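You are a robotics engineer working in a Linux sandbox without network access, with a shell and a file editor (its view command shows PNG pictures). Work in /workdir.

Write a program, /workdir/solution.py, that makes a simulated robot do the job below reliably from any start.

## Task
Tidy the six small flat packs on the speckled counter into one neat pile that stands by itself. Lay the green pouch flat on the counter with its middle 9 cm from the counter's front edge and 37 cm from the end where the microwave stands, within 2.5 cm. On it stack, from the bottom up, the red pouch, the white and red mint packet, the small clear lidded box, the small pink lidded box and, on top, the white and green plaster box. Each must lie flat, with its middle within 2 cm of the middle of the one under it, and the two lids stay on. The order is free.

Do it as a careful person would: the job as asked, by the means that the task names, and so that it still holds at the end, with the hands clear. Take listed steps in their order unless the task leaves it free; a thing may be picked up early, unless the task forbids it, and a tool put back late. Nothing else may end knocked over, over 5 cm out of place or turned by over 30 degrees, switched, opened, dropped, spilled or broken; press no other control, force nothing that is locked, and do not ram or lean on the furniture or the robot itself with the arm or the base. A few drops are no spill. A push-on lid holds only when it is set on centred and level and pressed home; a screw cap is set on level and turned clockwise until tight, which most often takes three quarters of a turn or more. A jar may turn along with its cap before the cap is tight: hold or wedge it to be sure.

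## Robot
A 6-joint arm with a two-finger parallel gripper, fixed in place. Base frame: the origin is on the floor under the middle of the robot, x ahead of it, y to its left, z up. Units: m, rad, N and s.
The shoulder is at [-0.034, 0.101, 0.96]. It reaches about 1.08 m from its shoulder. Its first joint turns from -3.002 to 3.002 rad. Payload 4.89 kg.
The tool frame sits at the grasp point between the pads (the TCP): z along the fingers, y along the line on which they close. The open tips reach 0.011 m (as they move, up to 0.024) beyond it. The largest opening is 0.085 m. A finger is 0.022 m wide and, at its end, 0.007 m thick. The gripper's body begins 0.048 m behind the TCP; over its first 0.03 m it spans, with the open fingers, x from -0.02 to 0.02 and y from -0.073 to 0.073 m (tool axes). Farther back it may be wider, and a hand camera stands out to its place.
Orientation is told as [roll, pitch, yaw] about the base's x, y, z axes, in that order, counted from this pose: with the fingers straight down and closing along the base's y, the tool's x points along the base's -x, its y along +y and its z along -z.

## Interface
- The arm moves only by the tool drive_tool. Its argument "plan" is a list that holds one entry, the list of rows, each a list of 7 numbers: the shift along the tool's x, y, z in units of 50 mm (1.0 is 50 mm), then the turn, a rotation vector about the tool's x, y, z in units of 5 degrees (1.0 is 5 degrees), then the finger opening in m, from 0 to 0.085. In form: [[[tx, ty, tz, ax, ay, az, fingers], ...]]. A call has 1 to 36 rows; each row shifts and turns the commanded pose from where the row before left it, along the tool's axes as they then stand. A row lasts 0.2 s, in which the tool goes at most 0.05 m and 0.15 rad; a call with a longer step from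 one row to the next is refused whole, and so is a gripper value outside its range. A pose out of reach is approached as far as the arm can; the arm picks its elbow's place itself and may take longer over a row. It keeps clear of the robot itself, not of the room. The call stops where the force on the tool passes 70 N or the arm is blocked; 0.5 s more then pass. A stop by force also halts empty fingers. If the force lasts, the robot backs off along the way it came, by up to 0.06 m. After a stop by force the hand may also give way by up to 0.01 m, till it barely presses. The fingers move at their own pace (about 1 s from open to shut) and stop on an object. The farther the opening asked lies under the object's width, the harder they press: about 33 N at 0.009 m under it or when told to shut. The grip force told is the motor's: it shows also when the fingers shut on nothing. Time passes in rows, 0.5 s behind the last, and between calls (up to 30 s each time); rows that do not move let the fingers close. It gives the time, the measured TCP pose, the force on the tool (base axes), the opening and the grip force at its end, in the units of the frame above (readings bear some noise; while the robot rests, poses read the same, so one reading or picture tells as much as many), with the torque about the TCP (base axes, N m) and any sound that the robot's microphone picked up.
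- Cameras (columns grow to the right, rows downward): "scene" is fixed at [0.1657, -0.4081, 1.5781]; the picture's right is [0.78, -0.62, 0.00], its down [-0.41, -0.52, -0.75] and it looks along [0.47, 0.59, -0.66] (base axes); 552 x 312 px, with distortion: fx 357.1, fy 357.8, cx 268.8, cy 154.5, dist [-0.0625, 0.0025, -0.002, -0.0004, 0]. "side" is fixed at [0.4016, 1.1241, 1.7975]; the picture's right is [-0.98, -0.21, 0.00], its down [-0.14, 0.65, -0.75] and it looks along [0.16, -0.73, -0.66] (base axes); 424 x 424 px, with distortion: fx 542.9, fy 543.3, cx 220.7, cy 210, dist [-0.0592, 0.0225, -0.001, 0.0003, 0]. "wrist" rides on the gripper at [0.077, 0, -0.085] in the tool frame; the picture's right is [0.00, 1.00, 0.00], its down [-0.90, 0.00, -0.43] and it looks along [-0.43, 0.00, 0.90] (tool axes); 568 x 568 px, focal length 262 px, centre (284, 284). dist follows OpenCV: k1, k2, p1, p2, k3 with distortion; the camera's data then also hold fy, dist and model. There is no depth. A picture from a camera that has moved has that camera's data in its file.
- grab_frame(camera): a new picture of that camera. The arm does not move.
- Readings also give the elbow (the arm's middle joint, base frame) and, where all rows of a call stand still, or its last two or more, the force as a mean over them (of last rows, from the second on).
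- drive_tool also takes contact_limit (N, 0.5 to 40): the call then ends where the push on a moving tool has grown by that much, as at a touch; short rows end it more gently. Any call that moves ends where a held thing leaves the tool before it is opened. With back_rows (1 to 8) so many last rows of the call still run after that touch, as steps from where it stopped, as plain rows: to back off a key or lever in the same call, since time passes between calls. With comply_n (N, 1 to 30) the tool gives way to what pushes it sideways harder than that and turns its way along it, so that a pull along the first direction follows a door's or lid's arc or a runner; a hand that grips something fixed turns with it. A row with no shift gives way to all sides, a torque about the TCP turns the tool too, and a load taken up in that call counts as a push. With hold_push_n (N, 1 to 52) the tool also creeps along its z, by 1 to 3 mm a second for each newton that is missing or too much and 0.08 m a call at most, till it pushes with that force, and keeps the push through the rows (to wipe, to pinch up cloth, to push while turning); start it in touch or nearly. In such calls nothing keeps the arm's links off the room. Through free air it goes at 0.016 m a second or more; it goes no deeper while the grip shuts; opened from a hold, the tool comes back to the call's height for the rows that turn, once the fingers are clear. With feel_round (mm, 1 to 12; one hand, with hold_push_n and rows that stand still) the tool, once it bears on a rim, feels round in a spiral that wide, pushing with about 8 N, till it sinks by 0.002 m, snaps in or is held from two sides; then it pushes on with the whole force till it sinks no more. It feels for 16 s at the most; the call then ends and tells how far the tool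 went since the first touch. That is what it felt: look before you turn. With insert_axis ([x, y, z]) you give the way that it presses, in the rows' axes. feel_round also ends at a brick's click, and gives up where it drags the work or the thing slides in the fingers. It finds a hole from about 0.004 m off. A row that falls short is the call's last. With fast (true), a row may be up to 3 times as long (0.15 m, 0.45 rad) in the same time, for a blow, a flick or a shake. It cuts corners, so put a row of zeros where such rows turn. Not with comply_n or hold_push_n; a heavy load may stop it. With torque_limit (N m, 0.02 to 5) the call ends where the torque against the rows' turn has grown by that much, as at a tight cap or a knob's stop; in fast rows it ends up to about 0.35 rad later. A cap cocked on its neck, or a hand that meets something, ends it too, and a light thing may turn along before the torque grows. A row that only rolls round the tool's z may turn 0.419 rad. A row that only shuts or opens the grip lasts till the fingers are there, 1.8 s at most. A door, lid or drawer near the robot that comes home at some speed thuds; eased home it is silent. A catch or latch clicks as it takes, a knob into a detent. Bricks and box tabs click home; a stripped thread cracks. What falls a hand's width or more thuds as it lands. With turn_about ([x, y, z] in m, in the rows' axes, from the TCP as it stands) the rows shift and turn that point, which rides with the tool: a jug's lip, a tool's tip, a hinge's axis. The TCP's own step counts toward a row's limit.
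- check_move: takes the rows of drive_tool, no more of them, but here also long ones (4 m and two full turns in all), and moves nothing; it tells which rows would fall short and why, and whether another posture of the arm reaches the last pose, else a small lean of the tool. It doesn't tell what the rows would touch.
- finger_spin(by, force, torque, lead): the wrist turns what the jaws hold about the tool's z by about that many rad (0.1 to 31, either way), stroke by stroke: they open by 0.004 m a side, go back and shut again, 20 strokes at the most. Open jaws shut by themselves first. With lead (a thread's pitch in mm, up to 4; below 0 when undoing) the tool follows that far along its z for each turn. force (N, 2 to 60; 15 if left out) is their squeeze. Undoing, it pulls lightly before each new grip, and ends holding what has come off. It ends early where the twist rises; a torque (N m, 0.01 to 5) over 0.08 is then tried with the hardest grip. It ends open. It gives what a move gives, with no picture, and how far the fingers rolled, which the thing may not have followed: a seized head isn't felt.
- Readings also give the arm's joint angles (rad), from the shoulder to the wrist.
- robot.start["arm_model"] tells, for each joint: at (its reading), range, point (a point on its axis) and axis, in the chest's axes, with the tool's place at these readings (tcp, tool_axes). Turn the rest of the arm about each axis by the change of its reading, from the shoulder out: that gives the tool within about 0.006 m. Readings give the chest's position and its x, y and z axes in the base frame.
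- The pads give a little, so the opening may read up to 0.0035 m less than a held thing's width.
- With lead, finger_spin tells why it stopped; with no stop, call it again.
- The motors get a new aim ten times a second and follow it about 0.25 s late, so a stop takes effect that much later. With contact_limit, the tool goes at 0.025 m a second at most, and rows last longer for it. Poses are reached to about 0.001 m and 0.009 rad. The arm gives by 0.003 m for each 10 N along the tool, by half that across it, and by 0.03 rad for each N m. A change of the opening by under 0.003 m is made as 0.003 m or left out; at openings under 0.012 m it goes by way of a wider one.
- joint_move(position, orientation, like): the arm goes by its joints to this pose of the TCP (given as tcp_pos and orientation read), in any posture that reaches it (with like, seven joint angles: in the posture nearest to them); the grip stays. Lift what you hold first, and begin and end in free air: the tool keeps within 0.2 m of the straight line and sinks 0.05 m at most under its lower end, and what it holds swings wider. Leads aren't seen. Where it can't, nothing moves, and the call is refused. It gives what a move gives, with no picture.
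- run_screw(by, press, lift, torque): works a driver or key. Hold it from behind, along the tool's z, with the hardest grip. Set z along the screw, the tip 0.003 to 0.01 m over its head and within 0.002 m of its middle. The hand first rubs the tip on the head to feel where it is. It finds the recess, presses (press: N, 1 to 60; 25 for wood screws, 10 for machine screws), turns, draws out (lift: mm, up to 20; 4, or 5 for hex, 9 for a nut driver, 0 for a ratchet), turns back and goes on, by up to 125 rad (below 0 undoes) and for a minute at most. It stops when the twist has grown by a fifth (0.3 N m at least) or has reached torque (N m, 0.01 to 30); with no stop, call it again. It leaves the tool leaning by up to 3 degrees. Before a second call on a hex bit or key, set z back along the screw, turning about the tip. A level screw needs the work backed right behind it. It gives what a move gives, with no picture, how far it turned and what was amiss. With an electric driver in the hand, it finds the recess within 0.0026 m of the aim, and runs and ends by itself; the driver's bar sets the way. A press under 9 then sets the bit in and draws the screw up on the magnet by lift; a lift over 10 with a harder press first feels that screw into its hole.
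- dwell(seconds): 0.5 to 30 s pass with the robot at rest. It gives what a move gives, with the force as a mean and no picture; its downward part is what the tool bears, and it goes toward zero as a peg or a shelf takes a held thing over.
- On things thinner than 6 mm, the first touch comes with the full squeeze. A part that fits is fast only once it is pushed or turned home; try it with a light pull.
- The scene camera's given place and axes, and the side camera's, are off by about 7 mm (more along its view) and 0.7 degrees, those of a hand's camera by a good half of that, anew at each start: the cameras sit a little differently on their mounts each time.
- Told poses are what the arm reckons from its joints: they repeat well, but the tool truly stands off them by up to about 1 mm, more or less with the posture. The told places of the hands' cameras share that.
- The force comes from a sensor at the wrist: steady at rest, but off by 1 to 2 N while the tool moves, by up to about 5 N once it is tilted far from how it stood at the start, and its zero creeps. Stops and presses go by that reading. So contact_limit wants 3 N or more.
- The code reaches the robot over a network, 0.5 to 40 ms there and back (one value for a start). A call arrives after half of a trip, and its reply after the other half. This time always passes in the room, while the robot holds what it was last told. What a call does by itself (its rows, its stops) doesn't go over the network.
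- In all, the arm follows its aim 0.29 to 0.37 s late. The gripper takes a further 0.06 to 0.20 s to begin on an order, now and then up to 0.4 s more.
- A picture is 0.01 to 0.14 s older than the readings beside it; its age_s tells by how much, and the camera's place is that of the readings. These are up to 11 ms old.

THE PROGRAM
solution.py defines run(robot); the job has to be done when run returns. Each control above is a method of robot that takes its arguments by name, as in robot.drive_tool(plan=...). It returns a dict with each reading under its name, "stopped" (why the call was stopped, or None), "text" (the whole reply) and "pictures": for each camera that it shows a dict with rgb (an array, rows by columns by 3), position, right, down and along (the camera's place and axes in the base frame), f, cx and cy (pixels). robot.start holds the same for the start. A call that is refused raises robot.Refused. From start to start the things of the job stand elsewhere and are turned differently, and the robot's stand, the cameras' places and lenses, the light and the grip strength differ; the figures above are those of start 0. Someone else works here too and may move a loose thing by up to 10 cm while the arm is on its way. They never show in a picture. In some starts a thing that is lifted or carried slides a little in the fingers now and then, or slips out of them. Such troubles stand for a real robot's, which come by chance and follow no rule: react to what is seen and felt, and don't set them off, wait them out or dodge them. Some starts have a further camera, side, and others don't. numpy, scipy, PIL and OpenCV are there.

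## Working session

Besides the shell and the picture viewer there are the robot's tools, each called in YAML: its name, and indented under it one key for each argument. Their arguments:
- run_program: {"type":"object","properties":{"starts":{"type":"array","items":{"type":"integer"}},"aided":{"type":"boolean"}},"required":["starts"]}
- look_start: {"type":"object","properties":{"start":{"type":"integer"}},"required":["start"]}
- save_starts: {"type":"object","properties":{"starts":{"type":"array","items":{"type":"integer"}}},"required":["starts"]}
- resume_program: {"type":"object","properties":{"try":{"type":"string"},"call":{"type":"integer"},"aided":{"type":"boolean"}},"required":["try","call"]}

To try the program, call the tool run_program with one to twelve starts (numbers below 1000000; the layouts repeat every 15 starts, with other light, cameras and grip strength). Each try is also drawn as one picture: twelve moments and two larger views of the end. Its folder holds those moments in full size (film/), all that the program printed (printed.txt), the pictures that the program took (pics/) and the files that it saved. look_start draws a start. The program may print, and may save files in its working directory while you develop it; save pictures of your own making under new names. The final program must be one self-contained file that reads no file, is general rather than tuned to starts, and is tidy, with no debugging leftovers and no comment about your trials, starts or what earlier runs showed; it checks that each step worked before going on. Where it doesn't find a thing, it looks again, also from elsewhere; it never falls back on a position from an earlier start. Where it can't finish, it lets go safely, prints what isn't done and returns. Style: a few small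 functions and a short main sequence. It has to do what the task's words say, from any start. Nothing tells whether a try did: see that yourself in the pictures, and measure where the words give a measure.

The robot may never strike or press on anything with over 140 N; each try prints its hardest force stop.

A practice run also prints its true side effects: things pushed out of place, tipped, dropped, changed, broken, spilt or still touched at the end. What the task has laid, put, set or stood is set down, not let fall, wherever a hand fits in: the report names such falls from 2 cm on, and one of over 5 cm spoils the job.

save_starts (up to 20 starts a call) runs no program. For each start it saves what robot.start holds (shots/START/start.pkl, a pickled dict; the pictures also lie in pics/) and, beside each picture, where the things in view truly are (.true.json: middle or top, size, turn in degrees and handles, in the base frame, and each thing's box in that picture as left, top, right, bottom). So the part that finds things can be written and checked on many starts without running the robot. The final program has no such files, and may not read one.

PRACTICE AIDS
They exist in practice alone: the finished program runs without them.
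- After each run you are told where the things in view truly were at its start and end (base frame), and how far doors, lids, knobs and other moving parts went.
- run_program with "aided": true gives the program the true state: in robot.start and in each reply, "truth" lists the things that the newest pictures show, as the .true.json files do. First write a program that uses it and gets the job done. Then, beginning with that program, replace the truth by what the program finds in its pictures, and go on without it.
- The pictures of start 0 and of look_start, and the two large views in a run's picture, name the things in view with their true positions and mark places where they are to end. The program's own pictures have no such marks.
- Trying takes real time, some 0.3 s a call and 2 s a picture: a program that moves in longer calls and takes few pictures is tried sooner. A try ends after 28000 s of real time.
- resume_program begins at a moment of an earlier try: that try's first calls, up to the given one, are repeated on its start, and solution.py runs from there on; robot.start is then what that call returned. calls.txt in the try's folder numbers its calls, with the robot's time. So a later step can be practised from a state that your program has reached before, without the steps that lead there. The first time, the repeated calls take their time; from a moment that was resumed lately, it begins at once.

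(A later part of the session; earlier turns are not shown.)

```bash
cd /workdir; ls; ls runs | tail -15; cat runs/026_start235/printed.txt | head -50; head -80 runs/026_start235/calls.txt
```

```text
dev
dump.py
pics
runs
shots
solution.py
src
start0
v
025_start251
025_start258
025_start261
025_start272
025_start277
026_start214
026_start235
026_start260
026_start300
026_start301
026_start302
026_start303
026_start306
026_start307
026_start308
Looking again: a move ended early (stopped in row 5: the arm was blocked (forearm on something outside); the commanded pose is now the measured one)
Looking again: a move ended early (stopped in row 6: the arm was blocked (forearm on something outside); the commanded pose is now the measured one)
Looking again: a move ended early (stopped in row 6: the arm was blocked (forearm on something outside); the commanded pose is now the measured one)
Looking again: a move ended early (stopped in row 6: the arm was blocked (forearm on something outside); the commanded pose is now the measured one)
Looking again: a move ended early (stopped in row 5: the arm was blocked (forearm on something outside); the commanded pose is now the measured one)
Looking again: a move ended early (stopped in row 6: the arm was blocked (forearm on something outside); the commanded pose is now the measured one)
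Looking again: a move ended early (stopped in row 5: the arm was blocked (forearm on something outside); the commanded pose is now the measured one)
Looking again: a move ended early (stopped in row 6: the arm was blocked (forearm on something outside); the commanded pose is now the measured one)
Looking again: a move ended early (stopped in row 3: the arm was blocked (forearm on something outside); the commanded pose is now the measured one)
Looking again: a move ended early (stopped in row 3: the arm was blocked (forearm on something outside); the commanded pose is now the measured one)
Looking again: a move ended early (stopped in row 5: the arm was blocked (forearm on something outside); the commanded pose is now the measured one)
Looking again: a move ended early (stopped in row 5: the arm was blocked (forearm on something outside); the commanded pose is now the measured one)
Looking again: a move ended early (stopped in row 6: the arm was blocked (forearm on something outside); the commanded pose is now the measured one)
Looking again: a move ended early (stopped in row 6: the arm was blocked (forearm on something outside); the commanded pose is now the measured one)
Looking again: a move ended early (stopped in row 6: the arm was blocked (forearm on something outside); the commanded pose is now the measured one)
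Looking again: a move ended early (stopped in row 6: the arm was blocked (forearm on something outside); the commanded pose is now the measured one)
Looking again: a move ended early (stopped in row 4: the arm was blocked (forearm on something outside); the commanded pose is now the measured one)
Looking again: a move ended early (stopped in row 4: the arm was blocked (forearm on something outside); the commanded pose is now the measured one)
Looking again: a move ended early (stopped in row 6: the arm was blocked (forearm on something outside); the commanded pose is now the measured one)
Looking again: a move ended early (stopped in row 5: the arm was blocked (forearm on something outside); the commanded pose is now the measured one)
Looking again: a move ended early (stopped in row 6: the arm was blocked (forearm on something outside); the commanded pose is now the measured one)
Looking again: a move ended early (stopped in row 6: the arm was blocked (forearm on something outside); the commanded pose is now the measured one)
Looking again: a move ended early (stopped in row 5: the arm was blocked (forearm on something outside); the commanded pose is now the measured one)
Looking again: a move ended early (stopped in row 5: the arm was blocked (forearm on something outside); the commanded pose is now the measured one)
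Looking again: a move ended early (stopped in row 6: the arm was blocked (forearm on something outside); the commanded pose is now the measured one)
Looking again: a move ended early (stopped in row 5: the arm was blocked (forearm on something outside); the commanded pose is now the measured one)
Looking again: a move ended early (stopped in row 4: the arm was blocked (forearm on something outside); the commanded pose is now the measured one)
Looking again: a move ended early (stopped in row 3: the arm was blocked (forearm on something outside); the commanded pose is now the measured one)
Not done. Still to be stacked: red pouch, mint packet, clear box, pink box, plaster box
1 1.4 s drive_tool
2 2.3 s drive_tool
3 2.3 s grab_frame
4 3.3 s drive_tool
5 4.2 s drive_tool
6 4.2 s grab_frame
7 6.2 s drive_tool
8 7.0 s drive_tool
9 7.0 s grab_frame
10 9.3 s drive_tool
11 10.2 s drive_tool
12 10.2 s grab_frame
13 12.2 s drive_tool
14 13.1 s drive_tool
15 13.1 s grab_frame
16 15.2 s drive_tool
17 16.0 s drive_tool
18 16.0 s grab_frame
19 17.1 s drive_tool
20 17.9 s drive_tool
21 17.9 s grab_frame
22 21.0 s drive_tool
23 21.9 s drive_tool
24 21.9 s grab_frame
25 27.3 s drive_tool
26 28.1 s drive_tool
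27 28.1 s grab_frame
28 31.2 s drive_tool
29 32.0 s drive_tool
30 32.0 s grab_frame
31 34.3 s drive_tool
32 35.1 s drive_tool
33 35.1 s grab_frame
34 37.5 s drive_tool
35 38.4 s drive_tool
36 38.4 s grab_frame
37 41.5 s drive_tool
38 42.3 s drive_tool
39 42.3 s grab_frame
40 44.1 s drive_tool
41 45.0 s drive_tool
42 45.0 s grab_frame
43 48.6 s drive_tool
44 49.5 s drive_tool
45 49.5 s grab_frame
46 51.7 s drive_tool
47 52.5 s drive_tool
48 52.5 s grab_frame
49 63.3 s drive_tool
50 67.1 s drive_tool
51 68.5 s drive_tool
52 69.4 s drive_tool
53 69.4 s grab_frame
54 70.7 s drive_tool
55 73.3 s drive_tool
56 74.7 s drive_tool
57 75.6 s drive_tool
58 76.6 s drive_tool
59 78.0 s drive_tool
60 78.9 s drive_tool
61 80.1 s drive_tool
62 80.9 s drive_tool
63 84.5 s drive_tool
64 86.8 s drive_tool
65 87.6 s drive_tool
66 89.6 s drive_tool
67 90.5 s drive_tool
68 92.5 s drive_tool
69 93.3 s drive_tool
70 94.2 s drive_tool
71 95.0 s drive_tool
72 95.8 s drive_tool
73 96.6 s drive_tool
74 98.3 s drive_tool
75 99.7 s drive_tool
76 103.1 s drive_tool
77 104.0 s drive_tool
78 104.0 s grab_frame
79 106.0 s drive_tool
80 106.8 s drive_tool
```

```bash
cd /workdir; cat src/p1_core.py src/p3_plan.py
```

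```text
"""Stack the six flat packs on the counter.

The wrist camera finds the counter's corner and then the packs. Each pack is slid free if need be,
pinched by its sides and set down on the pile, and a new look after every step decides the next one.

Lengths are in metres and angles in degrees. Once the counter is found, all places are in its
frame: the origin is the top's front corner at the microwave end, x runs into the counter, y along
it towards that end, z up.

A spot is where a pack lies: [x, y, z of its underside, direction of its long side].
A stance is a pose of the hand: [x, y, z of the TCP, heading, lean]. The fingers lean from the
vertical towards the heading, and the line on which they close is always level.
"""
from collections import namedtuple
from itertools import combinations, dropwhile, islice, product

import cv2
import numpy as np
from scipy.optimize import least_squares
from scipy.spatial.transform import Rotation
from scipy.stats import siegelslopes


class Pack(namedtuple("Pack", "name length width height squeeze bar colour marks", defaults=(None, None))):
    """A pack's outer size, how far under its width the fingers close, and what it looks like.

    A match counts if its score is over the bar. The colour is the chroma by which the pack differs
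    from the counter. A white pack bears it only in its printed marks: (from and to along its
    length, width, strength).
    """

    @property
    def half(self):
        return np.array([self.length, self.width, self.height]) / 2

    @property
    def thin(self):
        return self.height < 0.01

    @property
    def goal(self):
        return np.r_[PILE, sum(pack.height for pack in PACKS[:PACKS.index(self)]), 0]


GREEN = Pack("green pouch", 0.110, 0.075, 0.007, 0.013, 0.25, (-0.18, -0.28))
RED = Pack("red pouch", 0.110, 0.075, 0.007, 0.013, 0.25, (0.74, -0.35))
MINT = Pack("mint packet", 0.100, 0.060, 0.008, 0.005, 0.2, (0.28, -0.08),
            ((0.034, 0.05, 0.06, 0.9), (0.009, 0.028, 0.05, 0.6), (-0.02, -0.002, 0.022, 0.5)))
CLEAR = Pack("clear box", 0.093, 0.078, 0.036, 0.005, 0.45)
PINK = Pack("pink box", 0.083, 0.073, 0.030, 0.005, 0.25, (0.42, 0.4))
PLASTER = Pack("plaster box", 0.075, 0.060, 0.018, 0.005, 0.08, (-0.08, -0.025),
               ((-0.0375, -0.03, 0.06, 1), (0.007, 0.02, 0.05, 0.6)))
PACKS = (GREEN, RED, MINT, CLEAR, PINK, PLASTER)

PILE = np.array([0.09, -0.37])
WORKTOP = (0, 0.33, -0.95, 0)  # the x and y range in which there is room for packs
OPEN = 0.085
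MARGIN = 0.005

# What is built in around the work place, as x, y and z ranges in the counter's frame.
KITCHEN = np.array([
    [0.194, 0.532, -0.517, -0.025, 0.012, 0.290],  # microwave
    [0.149, 0.194, -0.382, -0.366, 0.060, 0.245],  # its handle
    [0.164, 0.194, -0.484, -0.434, 0.132, 0.182],  # its dial
    [0.188, 0.194, -0.500, -0.418, 0.038, 0.060],  # its buttons
    [0.280, 0.562, -0.870, -0.610, 0.012, 0.320],  # air fryer
    [0.212, 0.282, -0.760, -0.720, 0.058, 0.148],  # its handle
    [0.262, 0.282, -0.805, -0.675, 0.210, 0.250],  # its dials
    [0.060, 0.337, -1.070, -0.900, 0.000, 0.190],  # toaster
    [0.037, 0.072, -1.040, -0.945, 0.020, 0.180],  # its controls
    [-0.02, 0.612, 0.0300, 0.6000, -0.85, 0.025],  # chest fridge
    [0.292, 0.612, -1.500, 0.0000, 0.550, 1.200],  # wall cupboards
])
FIXTURES = np.c_[(KITCHEN[:, ::2] + KITCHEN[:, 1::2]) / 2, np.diff(KITCHEN)[:, ::2] / 2,
                 np.zeros(len(KITCHEN))]
COUNTER = np.array([0.3, -1.0, -0.405, 0.3, 1.0, 0.4, 0.0])

# Stances for the camera: to calibrate it, and to look for the packs (further rounds if one is missing).
CALIBRATION = [[0.04, -0.15, 0.14, -70, 10], [0.04, -0.25, 0.14, 70, 10], [0.06, -0.15, 0.2, 0, 25],
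               [0.06, -0.37, 0.2, 0, 25], [0.08, -0.6, 0.22, 0, 0]]
LOOKOUTS = [[[0.06, y, 0.2, 0, lean] for y, lean in ((-0.76, 25), (-0.58, 25), (-0.15, 25), (-0.37, 10))],
            [[0.08, y, 0.14, 0, 40] for y in (-0.25, -0.48, -0.66, -0.82)],
            [[0.05, y, 0.17, heading, 25]
             for y, heading in ((-0.8, 30), (-0.62, -30), (-0.47, 30), (-0.27, -30), (-0.1, 0))]]


class Setback(Exception):
    """A step did not work; the job goes on from a new look."""


# ---------------------------------------------------------------- geometry

def wrap(angle):
    """The same axis direction, between -90 and 90."""
    return (angle + 90) % 180 - 90


def turned(angle):
    """The matrix (or matrices) of a turn about the vertical."""
    return Rotation.from_rotvec(np.multiply.outer(angle, [0.0, 0.0, 1.0]), degrees=True).as_matrix()


def tool_axes(stance):
    angles = np.stack([-stance[..., 4], stance[..., 3]], -1)
    return Rotation.from_euler("yz", angles, degrees=True).as_matrix() * [-1, 1, -1]


def finger_reach(opening):
    return np.interp(opening, [0, 0.04, 0.06, 0.075, OPEN], [0.0238, 0.0224, 0.0187, 0.0144, 0.011])


def tips_at(point, heading, lean, opening):
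    """The stance with the fingertips over the point and their lowest edge at its height."""
    reach, tilt = finger_reach(opening), np.radians(lean)
    offset = [-(reach - 0.005) * np.sin(tilt), 0, reach * np.cos(tilt) + 0.011 * np.sin(tilt)]
    return np.r_[point + turned(heading) @ offset, heading, lean]


def backed_off(stance, rise):
    """The stance drawn back along the fingers until it is higher by rise."""
    along = tool_axes(stance)[:, 2]
    return stance + np.r_[along * rise / along[2], 0, 0]


def shifted(place, x=0.0, y=0.0, z=0.0):
    return place + np.r_[x, y, z, np.zeros(len(place) - 3)]


def between(stops, step=0.01, turn=5.0):
    """Stances or spots in small steps along the straight legs that join the stops."""
    steps = [stops[0]]
    for a, b in zip(stops, stops[1:]):
        count = max(np.linalg.norm((b - a)[:3]) / step, np.linalg.norm((b - a)[3:]) / turn, 1)
        steps += list(np.linspace(a, b, int(np.ceil(count)) + 1)[1:])
    return np.array(steps)


def around(spot, reach):
    """The area (x from, x to, y from, y to) within reach of the spot."""
    return np.repeat(spot[:2], 2) + [-reach, reach] * 2


def overlapping(pack, spot, spots, reach=-0.004):
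    """Those of the other packs that lie over or under this one, or within reach of it."""
    def outline(p, s, extra):
        return tuple(1000 * s[:2]), tuple(2000 * (p.half[:2] + extra)), s[3]

    own = outline(pack, spot, reach)
    return {p: s for p, s in spots.items()
            if p.name != pack.name and cv2.rotatedRectangleIntersection(own, outline(p, s, 0))[0]}


def hand_balls(stances, opening):
    """Balls [x, y, z, radius] that cover the fingers, the gripper's body and its camera."""
    reach, half = finger_reach(opening), opening / 2
    balls = [(0, 0, -back, 0.054) for back in (0.125, 0.15, 0.175, 0.2)]
    balls += [(0.04 * np.cos(a), 0.04 * np.sin(a), -0.085, 0.015) for a in np.radians(range(0, 360, 20))]
    for side in (-1, 1):
        for x in (-1, 1):
            balls += [(0.007 * x, side * (half + 0.0035), reach - back, 0.004) for back in (0.004, 0.011)]
            balls += [(0.005 * x, side * (half + 0.007), reach - back, 0.008) for back in (0.02, 0.03)]
        balls += [(0, side * (0.8 * half + 0.011), reach - 0.048, 0.017),
                  (0, side * (0.7 * half + 0.026), -0.05, 0.019),
                  (0, side * (0.3 * half + 0.042), -0.072, 0.019),
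                  (0.078, side * 0.008, -0.1, 0.019)]
    balls = np.array(balls)
    centres = stances[:, None, :3] + balls[:, :3] @ tool_axes(stances).transpose(0, 2, 1)
    return np.dstack([centres, np.tile(balls[:, 3], (len(stances), 1))])


def wrist_balls(stances, shoulder):
    """Balls that cover the three wrist joints, or None if the arm cannot take a stance well."""
    along = tool_axes(stances)[:, :, 2]
    third = stances[:, :3] - 0.242 * along
    out = third - shoulder
    swing = np.arctan2(out[:, 1], out[:, 0]) - np.arcsin(0.134 / np.hypot(out[:, 0], out[:, 1]))
    across = np.stack([-np.sin(swing), np.cos(swing), 0 * swing], -1)
    link = np.cross(along, across)
    link /= np.linalg.norm(link, axis=1, keepdims=True)
    second = third - 0.1 * link
    first = second - 0.127 * across
    if np.linalg.norm(first - shoulder, axis=1).max() > 0.805 or abs((along * across).sum(1)).max() > 0.6:
        return None
    centres = np.stack([third, third - 0.02 * along, (second + third) / 2, second - 0.02 * link,
                        (first + second) / 2, first - 0.025 * across], 1)
    return np.dstack([centres, np.full(centres.shape[:2], 0.05)])


def pack_balls(pack, spots):
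    """Points (balls without a radius) along the upper and lower rim of a pack."""
    rim = [p for t in np.linspace(-1, 1, 9) for p in ((t, -1), (t, 1), (-1, t), (1, t))]
    points = np.array([(u, v, w) for u, v in rim for w in (0.4, 2)]) * pack.half
    points = spots[:, None, :3] + points @ turned(spots[:, 3]).transpose(0, 2, 1)
    return np.dstack([points, np.zeros(points.shape[:2])])


def obstacles(spots, but=None):
    """Boxes [middle, half size, direction]. What may be set down on is lowered by the margin."""
    packs = [np.r_[shifted(s, z=p.height / 2 - MARGIN)[:3], p.half + [0.003, 0.003, 0], s[3]]
             for p, s in spots.items() if p != but]
    return np.vstack([FIXTURES, COUNTER, *packs])


def gap(balls, boxes):
    """The least distance between any of the balls and any of the boxes."""
    balls = balls.reshape(-1, 4)
    local = (balls[:, :3] - boxes[:, None, :3]) @ turned(boxes[:, 6])
    outside = np.maximum(abs(local) - boxes[:, None, 3:6], 0)
    return (np.linalg.norm(outside, axis=-1) - balls[:, 3]).min()


# ---------------------------------------------------------------- the arm

class Arm:
    """Moves the hand from stance to stance in the counter's frame."""

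    def __init__(self, robot):
        self.robot = robot
        self.origin, self.bearing = np.zeros(3), 0.0
        self.mount = np.zeros(6)  # the wrist camera's shift and turn from its told place
        self.tint = np.zeros(2)  # the counter's chroma in that camera
        self.opening = OPEN
        self.reading = robot.start
        self.aim = self.measured_axes()

    def local(self, point):
        return (np.asarray(point) - self.origin) @ turned(self.bearing)

    def measured_axes(self):
        return Rotation.from_euler("xyz", self.reading["orientation"]).as_matrix() * [-1, 1, -1]

    @property
    def stance(self):
        axes = turned(-self.bearing) @ self.aim
        heading = np.arctan2(-axes[0, 1], axes[1, 1])
        lean = np.arctan2(-axes[2, 0], -axes[2, 2])
        return np.r_[self.local(self.reading["tcp_pos"]), np.degrees([heading, lean])]

    @property
    def shoulder(self):
        start = self.robot.start
        return self.local(np.add(start["chest position"], start["arm_model"]["point"][0]))

    def clearance(self, stops, opening, boxes):
        stances = between(stops)
        wrist = wrist_balls(stances, self.shoulder)
        return -1 if wrist is None else gap(np.hstack([hand_balls(stances, opening), wrist]), boxes)

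    def drive(self, rows, **options):
        for first in range(0, len(rows), 36):
            self.reading = self.robot.drive_tool(plan=[rows[first:first + 36]], **options)
            if self.reading["stopped"]:
                break

    def move(self, target, step=0.03, touch=None):
        """Go straight to the stance. With touch (N), stop at a contact; tells whether it arrived."""
        stances = between([self.stance, target], step, 6.0)
        axes = [turned(-self.bearing) @ self.aim, *tool_axes(stances[1:])]
        rows = [np.r_[(q - p)[:3] @ a / 0.05, Rotation.from_matrix(a.T @ b).as_rotvec(degrees=True) / 5,
                      self.opening].tolist()
                for p, q, a, b in zip(stances, stances[1:], axes, axes[1:])]
        self.drive(rows, **({"contact_limit": touch} if touch else {}))
        self.aim = turned(self.bearing) @ axes[-1]
        askew = Rotation.from_matrix(self.aim.T @ self.measured_axes()).magnitude()
        if askew > 0.01:
            self.aim = self.measured_axes()
        short = np.linalg.norm((self.stance - target)[:3])
        return not self.reading["stopped"] and askew < 0.03 and short < 0.015

    def follow(self, *stops, **options):
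        """Go from stop to stop for as long as each is reached; tells whether all were."""
        return all(self.move(stop, **options) for stop in stops)

    def go(self, *stops, **options):
        if not self.follow(*stops, **options):
            raise Setback(f"a move ended early ({self.reading['stopped'] or 'out of reach'})")

    def set_fingers(self, opening):
        self.opening = float(opening)
        self.drive([[0.0] * 6 + [self.opening]])

    def pause(self):
        self.set_fingers(self.opening)

    def weigh(self):
        """The upward force on the hand at rest."""
        self.pause()
        return self.reading["force"][2]

    def holds(self, span):
        return self.reading["grip_width"] < span + 0.003 and self.reading["grip_force"] > 1.5


# ---------------------------------------------------------------- planning

Carry = namedtuple("Carry", "hover opening span grip squeeze way place")
Slide = namedtuple("Slide", "hover opening start end")
Shove = namedtuple("Shove", "hover opening start end")


def lane(stance):
    """A stance high over the counter's front edge, where the hand can travel and turn freely."""
    return np.r_[0.02, stance[1], 0.17, stance[3:]]


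def carry_way(pack, spot, goal, spots, berth):
    """Spots through which a held pack goes: just over what is within the berth, up only beside the goal."""
    front = min(spot[0], max(goal[0], PILE[0]))
    beside = np.clip(spot[1], goal[1] - 0.13, goal[1] + 0.13)
    way = np.array([spot, [front, *spot[1:]], [front, spot[1], 0, goal[3]], [front, beside, 0, goal[3]],
                    [front, beside, 0, goal[3]], goal])
    for legs, floor in ((way[:4], spot[2]), (way[4:], goal[2])):
        tops = [s[2] + p.height + 0.008 for at in between(legs, 0.02, 15)
                for p, s in overlapping(pack, at, spots, berth).items()]
        legs[:, 2] = max(way[0, 2], floor + 0.015, *tops)
    return [*way, goal]


def grasps(pack, spot):
    """Ways to pinch a pack, the plainest first: its outline along the hand, heading, lean, offset."""
    outlines = [(pack, 0), (pack._replace(length=pack.width, width=pack.length), 90)]
    leans = (5, 15) if pack.thin else (5, 15, 25)
    ways = [(lean + 1000 * back + abs(heading) / 10 + turn / 2, outline, heading, lean, back)
            for (outline, turn), lean, back in product(outlines, leans, (0, 0.008, 0.016, 0.024))
            for heading in wrap(spot[3] + turn) + np.array([-180, 0, 180])
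            if outline.width < OPEN - 0.005 and abs(heading) < 110 and back < outline.length / 4]
    return [way[1:] for way in sorted(ways)]


def plan_carry(arm, pack, spot, goal, spots):
    """The first grasp with which the pack gets from its spot to the goal without touching anything."""
    boxes = obstacles(spots, but=pack)
    for (outline, heading, lean, back), play in product(grasps(pack, spot), (0.02, 0.012)):
        def holding(at, squeeze=pack.squeeze):
            tips = at[:3] + turned(at[3]) @ [-back, 0, max(0.001, pack.height - 0.017)]
            return tips_at(tips, at[3], lean, outline.width - squeeze)

        start, opening = np.r_[spot[:3], heading], min(outline.width + play, OPEN)
        grip, place = holding(start, 0), holding(goal)
        hover = backed_off(grip, 0.06)
        if any(arm.clearance(stops, opening, boxes) < MARGIN
               for stops in ([grip], [place, backed_off(place, 0.06)], [lane(hover), hover, grip])):
            continue
        for berth in (0.012, 0.045, 0.1):
            way = carry_way(outline, start, goal, spots, berth)
            stances = [holding(at) for at in way]
            if (arm.clearance([grip, *stances], outline.width, boxes) > MARGIN
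                    and gap(pack_balls(outline, between(way)), boxes) > MARGIN / 2):
                return Carry(hover, opening, outline.width, grip, holding(start), stances[:-1], place)
    return None


def can_stroke(arm, stances, opening, boxes):
    """Whether the hand can come down to the first stance, go through all of them and leave again."""
    hover, leave = backed_off(stances[0], 0.05), backed_off(stances[-1], 0.05)
    return all(arm.clearance(stops, opening, boxes) > MARGIN
               for stops in (stances, [lane(hover), hover, stances[0]], [stances[-1], leave, lane(leave)]))


def can_slide(pack, spot, end, boxes):
    """Whether the pack stays on the counter on its way to the end, and gets no nearer to anything."""
    room = min(MARGIN, gap(pack_balls(pack, spot[None]), boxes) - 0.001)
    return (end[0] > min(0.055, spot[0] - 0.01) and end[1] < -0.04
            and gap(pack_balls(pack, between([spot, end])), boxes) > room)


def presses(arm, pack, spot, boxes):
    """Ways in which two fingertips can press on a pack, the plainest first: (opening, stance)."""
    ways = product((0, 20, -20, 40, -40, 60, -60), (10, 20, 30, 40, 48, 55), np.arange(0, 0.045, 0.008),
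                   (pack.width - 0.02, 0.02, 0.002))
    for heading, lean, back, opening in sorted(ways, key=lambda w: abs(w[0]) / 2 + w[1] + 1000 * (w[2] - w[3])):
        tips = [[-back, side * (opening / 2 + 0.004), 0] for side in (-1, 1)] @ turned(-heading)
        start = tips_at(spot[:3] + tips.mean(0) + [0, 0, pack.height], heading, lean, opening)
        on_pack = (abs(tips @ turned(spot[3])) < pack.half - [0.006, 0.005, 0]).all()
        if on_pack and can_stroke(arm, [start], opening, boxes):
            yield opening, start


def plan_slide(arm, pack, goal, spots):
    """The shortest slide after which the pack can be carried, even if it lags behind the fingers."""
    spot, boxes = spots[pack], obstacles(spots, but=pack)
    starts = list(islice(presses(arm, pack, spot, boxes), 12))
    shifts = np.array(list(product(np.arange(-0.21, 0.07, 0.03), np.arange(-0.12, 0.13, 0.03), [0],
                                   (0, 25, -25, 50, -50))))
    for shift in shifts[np.argsort(np.hypot(shifts[:, 0], 1.5 * shifts[:, 1]) + abs(shifts[:, 3]) / 300)]:
        end = spot + shift
        if not (starts and end[0] < max(spot[0] + 0.001, 0.12) and can_slide(pack, spot, end, boxes)
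                and all(plan_carry(arm, pack, at, goal, spots) for at in (spot + 0.7 * shift, end))):
            continue
        for opening, start in starts:
            stop = np.r_[end[:3] + turned(shift[3]) @ (start[:3] - spot[:3]), start[3] + shift[3], start[4]]
            if can_stroke(arm, [start, stop], opening, boxes):
                return Slide(backed_off(start, 0.05), opening, start, stop)
    raise Setback(f"there is no way to take the {pack.name}")


def plan_shove(arm, pack, spots):
    """The shortest push on a pack's raised side that gets it off what it leans on."""
    spot = spots[pack] * [1, 1, 0, 1]
    under = overlapping(pack, spot, spots, 0.004)
    beside = obstacles({p: s for p, s in spots.items() if p not in under}, but=pack)
    levels = sorted(s[2] + p.height + 0.002 for p, s in spots.items() if p != pack)
    for length, side in product(np.arange(0.02, 0.12, 0.01), range(4)):
        ahead = turned(spot[3] + 90 * side)[:, 0]
        end = shifted(spot, *length * ahead)
        if overlapping(pack, end, under, 0.008) or not can_slide(pack, spot, end, beside):
            continue
        for level, lean, heading in product(levels, (5, 20, 35), (0, 30, -30, 60, -60)):
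            rim = spot[:3] - (pack.half[side % 2] + 0.007) * ahead + [0, 0, level]
            start = tips_at(rim - (0.015 + pack.height / 2) * ahead, heading, lean, 0)
            stop = tips_at(rim + length * ahead, heading, lean, 0)
            if can_stroke(arm, [start, stop], 0, obstacles(spots, but=pack)):
                return Shove(backed_off(start, 0.05), 0, start, stop)
    raise Setback(f"there is no way to get the {pack.name} to lie flat")


def lies_flat(pack, spots):
    """Whether the pack lies on the counter, or with its middle on the highest pack under it."""
    spot = spots[pack]
    bearers = [(p, s) for p, s in overlapping(pack, spot, spots).items() if s[2] + p.height > spot[2] - 0.001]
    return spot[2] == 0 or any((abs((spot - s)[:3] @ turned(s[3])) < p.half + pack.height / 4)[:2].all()
                               for p, s in bearers)


def plan_move(arm, pack, goal, spots):
    """Carry the pack to the goal or, where the fingers cannot take it, bring it to where they can."""
    spot, flat = spots[pack], lies_flat(pack, spots)
    if flat or pack.thin:
        plan = plan_carry(arm, pack, spot * [1, 1, flat, 1], goal, spots)
        if plan:
            return plan
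    return plan_shove(arm, pack, spots) if spot[2] else plan_slide(arm, pack, goal, spots)


def next_move(arm, left, spots):
    """The pack to move and its goal: the next one onto the pile, unless another is in the way there."""
    def fits(pack, goal):
        return (all(s[2] + p.height < goal[2] + 0.001 for p, s in overlapping(pack, goal, spots, 0.003).items())
                and plan_carry(arm, pack, goal, goal, spots))

    if fits(left[0], left[0].goal):
        return left[0], left[0].goal
    for pack in sorted(spots.keys() & left[1:], key=lambda p: np.linalg.norm(spots[p][:2] - PILE))[:1]:
        for y in sorted(np.arange(-0.85, -0.05, 0.03), key=lambda y: abs(y - spots[pack][1])):
            if abs(y - PILE[1]) > 0.14 and fits(pack, np.array([0.08, y, 0, 0])):
                return pack, np.array([0.08, y, 0, 0])
    raise Setback(f"there is no room for the {left[0].name} on the pile")
```

```bash
cd /workdir; cat src/p4_main.py; cat dev/trace.py; cat dev/build.sh
```

```text
# ---------------------------------------------------------------- looking round

def look_from(arm, stance):
    """A view from the stance, or from as near to it as the arm gets."""
    arm.move(np.array(stance, float))
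    return View(arm)


def travel(arm, target, opening, spots):
    """Bring the empty hand to the stance: directly if there is room, else along the front edge."""
    room = min(0.02, np.linalg.norm((target - arm.stance)[:3]) / 3)
    if arm.clearance([arm.stance, target], max(arm.opening, opening), obstacles(spots)) < room:
        arm.go(lane(arm.stance))
        arm.opening = opening
        arm.go(lane(target))
    arm.opening = opening
    arm.go(target)


def find_corner(arm, lean):
    """Follow the counter's front edge to its end, and return a view of that corner."""
    stance = np.r_[shifted(arm.stance, z=0.03)[:3], 0, lean]
    first = look_from(arm, stance)
    second = look_from(arm, shifted(stance, y=-np.copysign(0.05, arm.reading["tcp_pos"][1])))
    find_level(arm, first, second)
    at_end, ahead = find_edges(arm, [second]), 0
    for _ in range(10):
        over_corner = at_end
        view = look_from(arm, [0.08, -0.15 if at_end else ahead, 0.24, 0, 0])
        at_end, ahead = find_edges(arm, [view]), 0.2
        if at_end and over_corner:
            return view
    raise Setback("the counter's end is not in view")


def find_counter(arm):
    """Put the arm's frame on the counter's corner and calibrate the camera; tells whether that worked."""
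    for lean in (20, 35, 5):
        try:
            corner = find_corner(arm, lean)
            views = [look_from(arm, stance) for stance in CALIBRATION]
            calibrate(arm, [corner, *views[:-1]])
            if find_edges(arm, [corner, views[-1]]):
                return True
        except Setback as setback:
            print(f"Looking again: {setback}")
    return False


def still_to_stack(spots):
    def in_place(pack):
        return pack in spots and np.linalg.norm((spots[pack] - pack.goal)[:3] * [1, 1, 3]) < 0.008

    return list(dropwhile(in_place, PACKS))


def survey(arm, known, rounds):
    """Where the packs lie, after so many rounds of looking, or more while one of them is missing."""
    views = []
    for done, stances in enumerate(LOOKOUTS, 1):
        for stance in np.array(stances):
            if arm.clearance([stance, lane(stance)], OPEN, obstacles(known)) > 0.01:
                travel(arm, stance, OPEN, known)
                views.append(View(arm))
        spots = take_stock(views, known)
        if len(spots) == len(PACKS) and done >= rounds:
            return spots
    for pack in list(known)[-1:] + still_to_stack(spots)[:1]:
        if pack not in spots:
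            raise Setback(f"the {pack.name} is not in view")
    return spots


def look_closer(arm, pack, spots):
    """The pack's spot as seen from just over it, provided that it has not been moved."""
    views, spot = [View(arm)], spots[pack]
    near, score = refine(pack, views, spots, spot)
    _, best = locate(pack, views, spots, spot[2], around(spot, 0.11))
    if score < max(pack.bar / 2, best - 0.05):
        raise Setback(f"the {pack.name} is no longer where it was")
    return near


# ---------------------------------------------------------------- handling

def press(arm, unloaded, lowest):
    """Lower the hand by millimetres until it bears on something; tells whether it does."""
    while arm.reading["force"][2] < unloaded + 3:
        if arm.stance[2] < lowest or not arm.move(shifted(arm.stance, z=-0.001)):
            return False
    return True


def slide(arm, plan):
    """Press two fingertips on the pack and draw it over the counter; False if it is felt too high."""
    try:
        if not arm.follow(backed_off(plan.start, 0.008), shifted(plan.start, z=0.003), touch=6):
            return False
        unloaded = arm.weigh()
        for stance in between([plan.start, plan.end], 0.02, 10)[1:]:
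            if not press(arm, unloaded, plan.end[2] - 0.004):
                raise Setback("there is no pack under the fingers")
            arm.go(np.r_[stance[:2], arm.stance[2], stance[3:]], step=0.005, touch=12)
        return True
    finally:
        arm.move(shifted(arm.stance, z=0.006))
        arm.move(backed_off(arm.stance, 0.045))


def shove(arm, plan):
    """Push the pack sideways with shut fingers."""
    try:
        arm.go(plan.start, plan.end, step=0.005, touch=8)
    finally:
        arm.move(backed_off(arm.stance, 0.05))


def grip(arm, pack, plan):
    """Close the fingers up to the pack, then squeeze it with their tips kept at one height."""
    arm.go(backed_off(plan.grip, pack.height / 2 + 0.008), touch=8)
    arm.go(plan.grip, step=0.003, touch=6)
    arm.move(plan.grip)
    arm.set_fingers(plan.span)
    arm.opening = plan.span - pack.squeeze
    arm.move(plan.squeeze)
    for _ in range(6):
        width = arm.reading["grip_width"]
        arm.pause()
        if arm.holds(plan.span) and abs(arm.reading["grip_width"] - width) < 0.0003:
            return
    raise Setback(f"the fingers did not get hold of the {pack.name}")


def set_down(arm, stance, depth):
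    """Lower what is held until it rests, at most to depth under the stance; tells whether it does."""
    unloaded = arm.weigh()
    arm.move(shifted(stance, z=0.003), step=0.002, touch=5)
    return press(arm, unloaded, stance[2] - depth)


def carry(arm, pack, plan):
    """Take the pack to its place. If it cannot be set down there, put it back."""
    passed = []
    try:
        grip(arm, pack, plan)
        for stance in plan.way:
            arm.go(stance, step=0.02 if passed else 0.005)
            passed.append(stance)
            if not arm.holds(plan.span):
                raise Setback(f"the {pack.name} slipped out of the fingers")
        if not set_down(arm, plan.place, 0.005):
            raise Setback(f"there is nothing to set the {pack.name} on")
    except Setback:
        if arm.holds(plan.span):
            arm.follow(*reversed(passed), step=0.02)
            set_down(arm, np.r_[arm.stance[:2], plan.squeeze[2], arm.stance[3:]], 0.1)
        raise
    finally:
        arm.set_fingers(plan.opening)
        arm.move(backed_off(arm.stance, 0.05), step=0.015)


def move_pack(arm, pack, goal, spots):
    """Go to the pack, look again, and move it. The spots then list it last, where it should be."""
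    spots[pack] = spots.pop(pack)
    plan = plan_move(arm, pack, goal, spots)
    if not isinstance(plan, Shove):
        travel(arm, plan.hover, plan.opening, spots)
        spots[pack] = look_closer(arm, pack, spots)
        plan = plan_move(arm, pack, goal, spots)
    travel(arm, plan.hover, plan.opening, spots)
    if isinstance(plan, Slide) and not slide(arm, plan):
        plan = plan_shove(arm, pack, spots)
        travel(arm, plan.hover, plan.opening, spots)
    if isinstance(plan, Shove):
        shove(arm, plan)
    elif isinstance(plan, Carry):
        spots[pack] = goal
        carry(arm, pack, plan)


def stack(arm):
    """Stack the packs, with a look at the counter after every step; tells which ones are left."""
    spots, left, setbacks = {}, PACKS, 0
    for _ in range(30):
        try:
            spots = survey(arm, spots, rounds=1 + setbacks // 2 % len(LOOKOUTS))
            left = still_to_stack(spots)
            if not left:
                break
            move_pack(arm, *next_move(arm, left, spots), spots)
            setbacks = 0
        except Setback as setback:
            print(f"Looking again: {setback}")
            setbacks += 1
    return left


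def run(robot):
    arm = Arm(robot)
    left = stack(arm) if find_counter(arm) else PACKS
    if left:
        print("Not done. Still to be stacked:", ", ".join(pack.name for pack in left))
    else:
        print("The pile is complete.")


import pickle as _pk, builtins as _b, time as _t
np.set_printoptions(precision=4,suppress=True,linewidth=200)
_LOG=open('log.txt','w'); _SHOTS=[]; _S={'arm':None,'truth':{},'tag':('start',),'corner':None}
def log(*a):
    _b.print(f"{_S['arm'].reading['t']:6.1f}" if _S['arm'] else '',*a,file=_LOG); _LOG.flush()
def print(*a): log('!!',*a); _b.print(*a)
def _things(r):
    t=r.get('truth') or []; return t['things'] if isinstance(t,dict) else t
def _truth(things):
    out={}
    for t in things:
        if 'size' not in t or 'centre' not in t: continue
        c=np.array(t['centre']); n=t['name']
        pack={'kelp pouch':GREEN,'chilli pouch':RED,'mint packet':MINT,'plaster box':PLASTER}.get(n)
        if pack: out[pack]=np.r_[c[:2],c[2]-pack.height/2-0.0002,wrap(t['yaw']+90),t.get('tilt',0)]
        if n=='food box lid':
            pack=CLEAR if t['size'][0]>0.088 else PINK
            out[pack]=np.r_[c[:2],c[2]+0.004-pack.height,wrap(t['yaw']),t.get('tilt',0)]
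    return out
def _err(p,s):
    if p not in _S['truth']: return ''
    t=_S['truth'][p]; a=_S['arm']; d=np.r_[(s[:3]-a.local(t[:3]))*1000,wrap(s[3]-t[3]+a.bearing)]
    return ' err '+' '.join(f'{x:.0f}' for x in d)+(f' TILT {t[4]}' if t[4]>1 else '')+(' BAD' if abs(d).max()>4.5 else '')
_Arm=Arm
class Arm(_Arm):
    def __init__(s,robot):
        super().__init__(robot); _S['arm']=s; _S['truth'].update(_truth(_things(robot.start)))
        if PINK in _S['truth']: _S['corner']=np.r_[_S['truth'][PINK][:2]-[0.082,-0.8],0.85]
    def drive(s,rows,**o):
        super().drive(rows,**o)
        if s.reading['stopped']: log('   stopped',s.reading['stopped'][:70],s.stance,s.reading['force'])
_View=View
class View(_View):
    def __init__(s,arm):
        robot=arm.robot
        class R:
            def __getattr__(_,k): return getattr(robot,k)
            def grab_frame(_,**k):
                r=robot.grab_frame(**k); _S['seen']=_truth(_things(r)); _S['truth'].update(_S['seen']); return r
        arm.robot=R(); super().__init__(arm); arm.robot=robot
        pic=dict(s.picture); pic['rgb']=cv2.imencode('.png',pic['rgb'])[1]
        pic.update(tag=_S['tag'],stance=arm.stance,opening=arm.opening,origin=arm.origin.copy(),bearing=arm.bearing,mount=arm.mount.copy(),tint=arm.tint,t=arm.reading['t'],truth={p.name:np.r_[arm.local(v[:3]),v[3]-arm.bearing] for p,v in _S['seen'].items()})
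        _SHOTS.append(pic)
def _wrap(name,before=None,after=None):
    f=globals()[name]
    def g(*a,**k):
        if before: before(*a,**k)
        r=f(*a,**k)
        if after: after(r,*a,**k)
        return r
    globals()[name]=g
def _tag(*t): _S['tag']=t
_wrap('find_edges',after=lambda r,arm,v:log('edges',r,arm.origin if _S['corner'] is None else ((arm.origin-_S['corner'])*1000).round(1),round(arm.bearing,2)))
_wrap('survey',before=lambda arm,k,rounds:_tag('survey',{p.name:s for p,s in k.items()}))
_SC={}
_wrap('refine',after=lambda r,p,*a:_SC.setdefault(p,[]).append(round(r[1],2)))
_wrap('take_stock',before=lambda *a:_SC.clear(),after=lambda r,v,k:log('stock',len(v),*[f"\n          {p.name:12} {r[p] if p in r else 'MISSING'} {_SC.get(p)}{_err(p,r[p]) if p in r else ''}" for p in PACKS if p not in r or p not in k or abs((r[p]-k[p])[:3]).max()>0.003 or 'BAD' in _err(p,r[p]) or (p in _SC and (max(_SC[p])<p.bar+0.12 or r[p][2]>0))]))
_wrap('look_closer',before=lambda arm,p,s:(_SC.clear(),_tag('hover',p.name,{q.name:v for q,v in s.items()})),after=lambda r,arm,p,s:log('closer',r,_SC[p],_err(p,r)))
_wrap('plan_move',after=lambda r,arm,p,g,s:log('plan',p.name,type(r).__name__,r.hover,r.opening,(r.end-r.start) if not isinstance(r,Carry) else r.span))
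_wrap('grip',after=lambda r,arm,p,plan:log('gripped',arm.reading['grip_width'],arm.reading['grip_force'],arm.reading['force']))
_wrap('set_down',after=lambda r,arm,st,d:log('set down',r,((arm.stance-st)[:3]*1000).round(1),arm.reading['force'],arm.reading['grip_width']))
_wrap('slide',after=lambda r,arm,plan:log('slid',r))
_wrap('shove',after=lambda r,arm,plan:log('shoved',plan.start,plan.end-plan.start))
_run=run
def run(robot):
    try: _run(robot)
    finally: _pk.dump(_SHOTS,open('shots.pkl','wb'))
#!/bin/bash
cd /workdir; cat src/p1_core.py src/p2_vision.py src/p3_plan.py src/p4_main.py "$@" > solution.py; python -c "compile(open('solution.py').read(),'s','exec')"; wc -l solution.py
```

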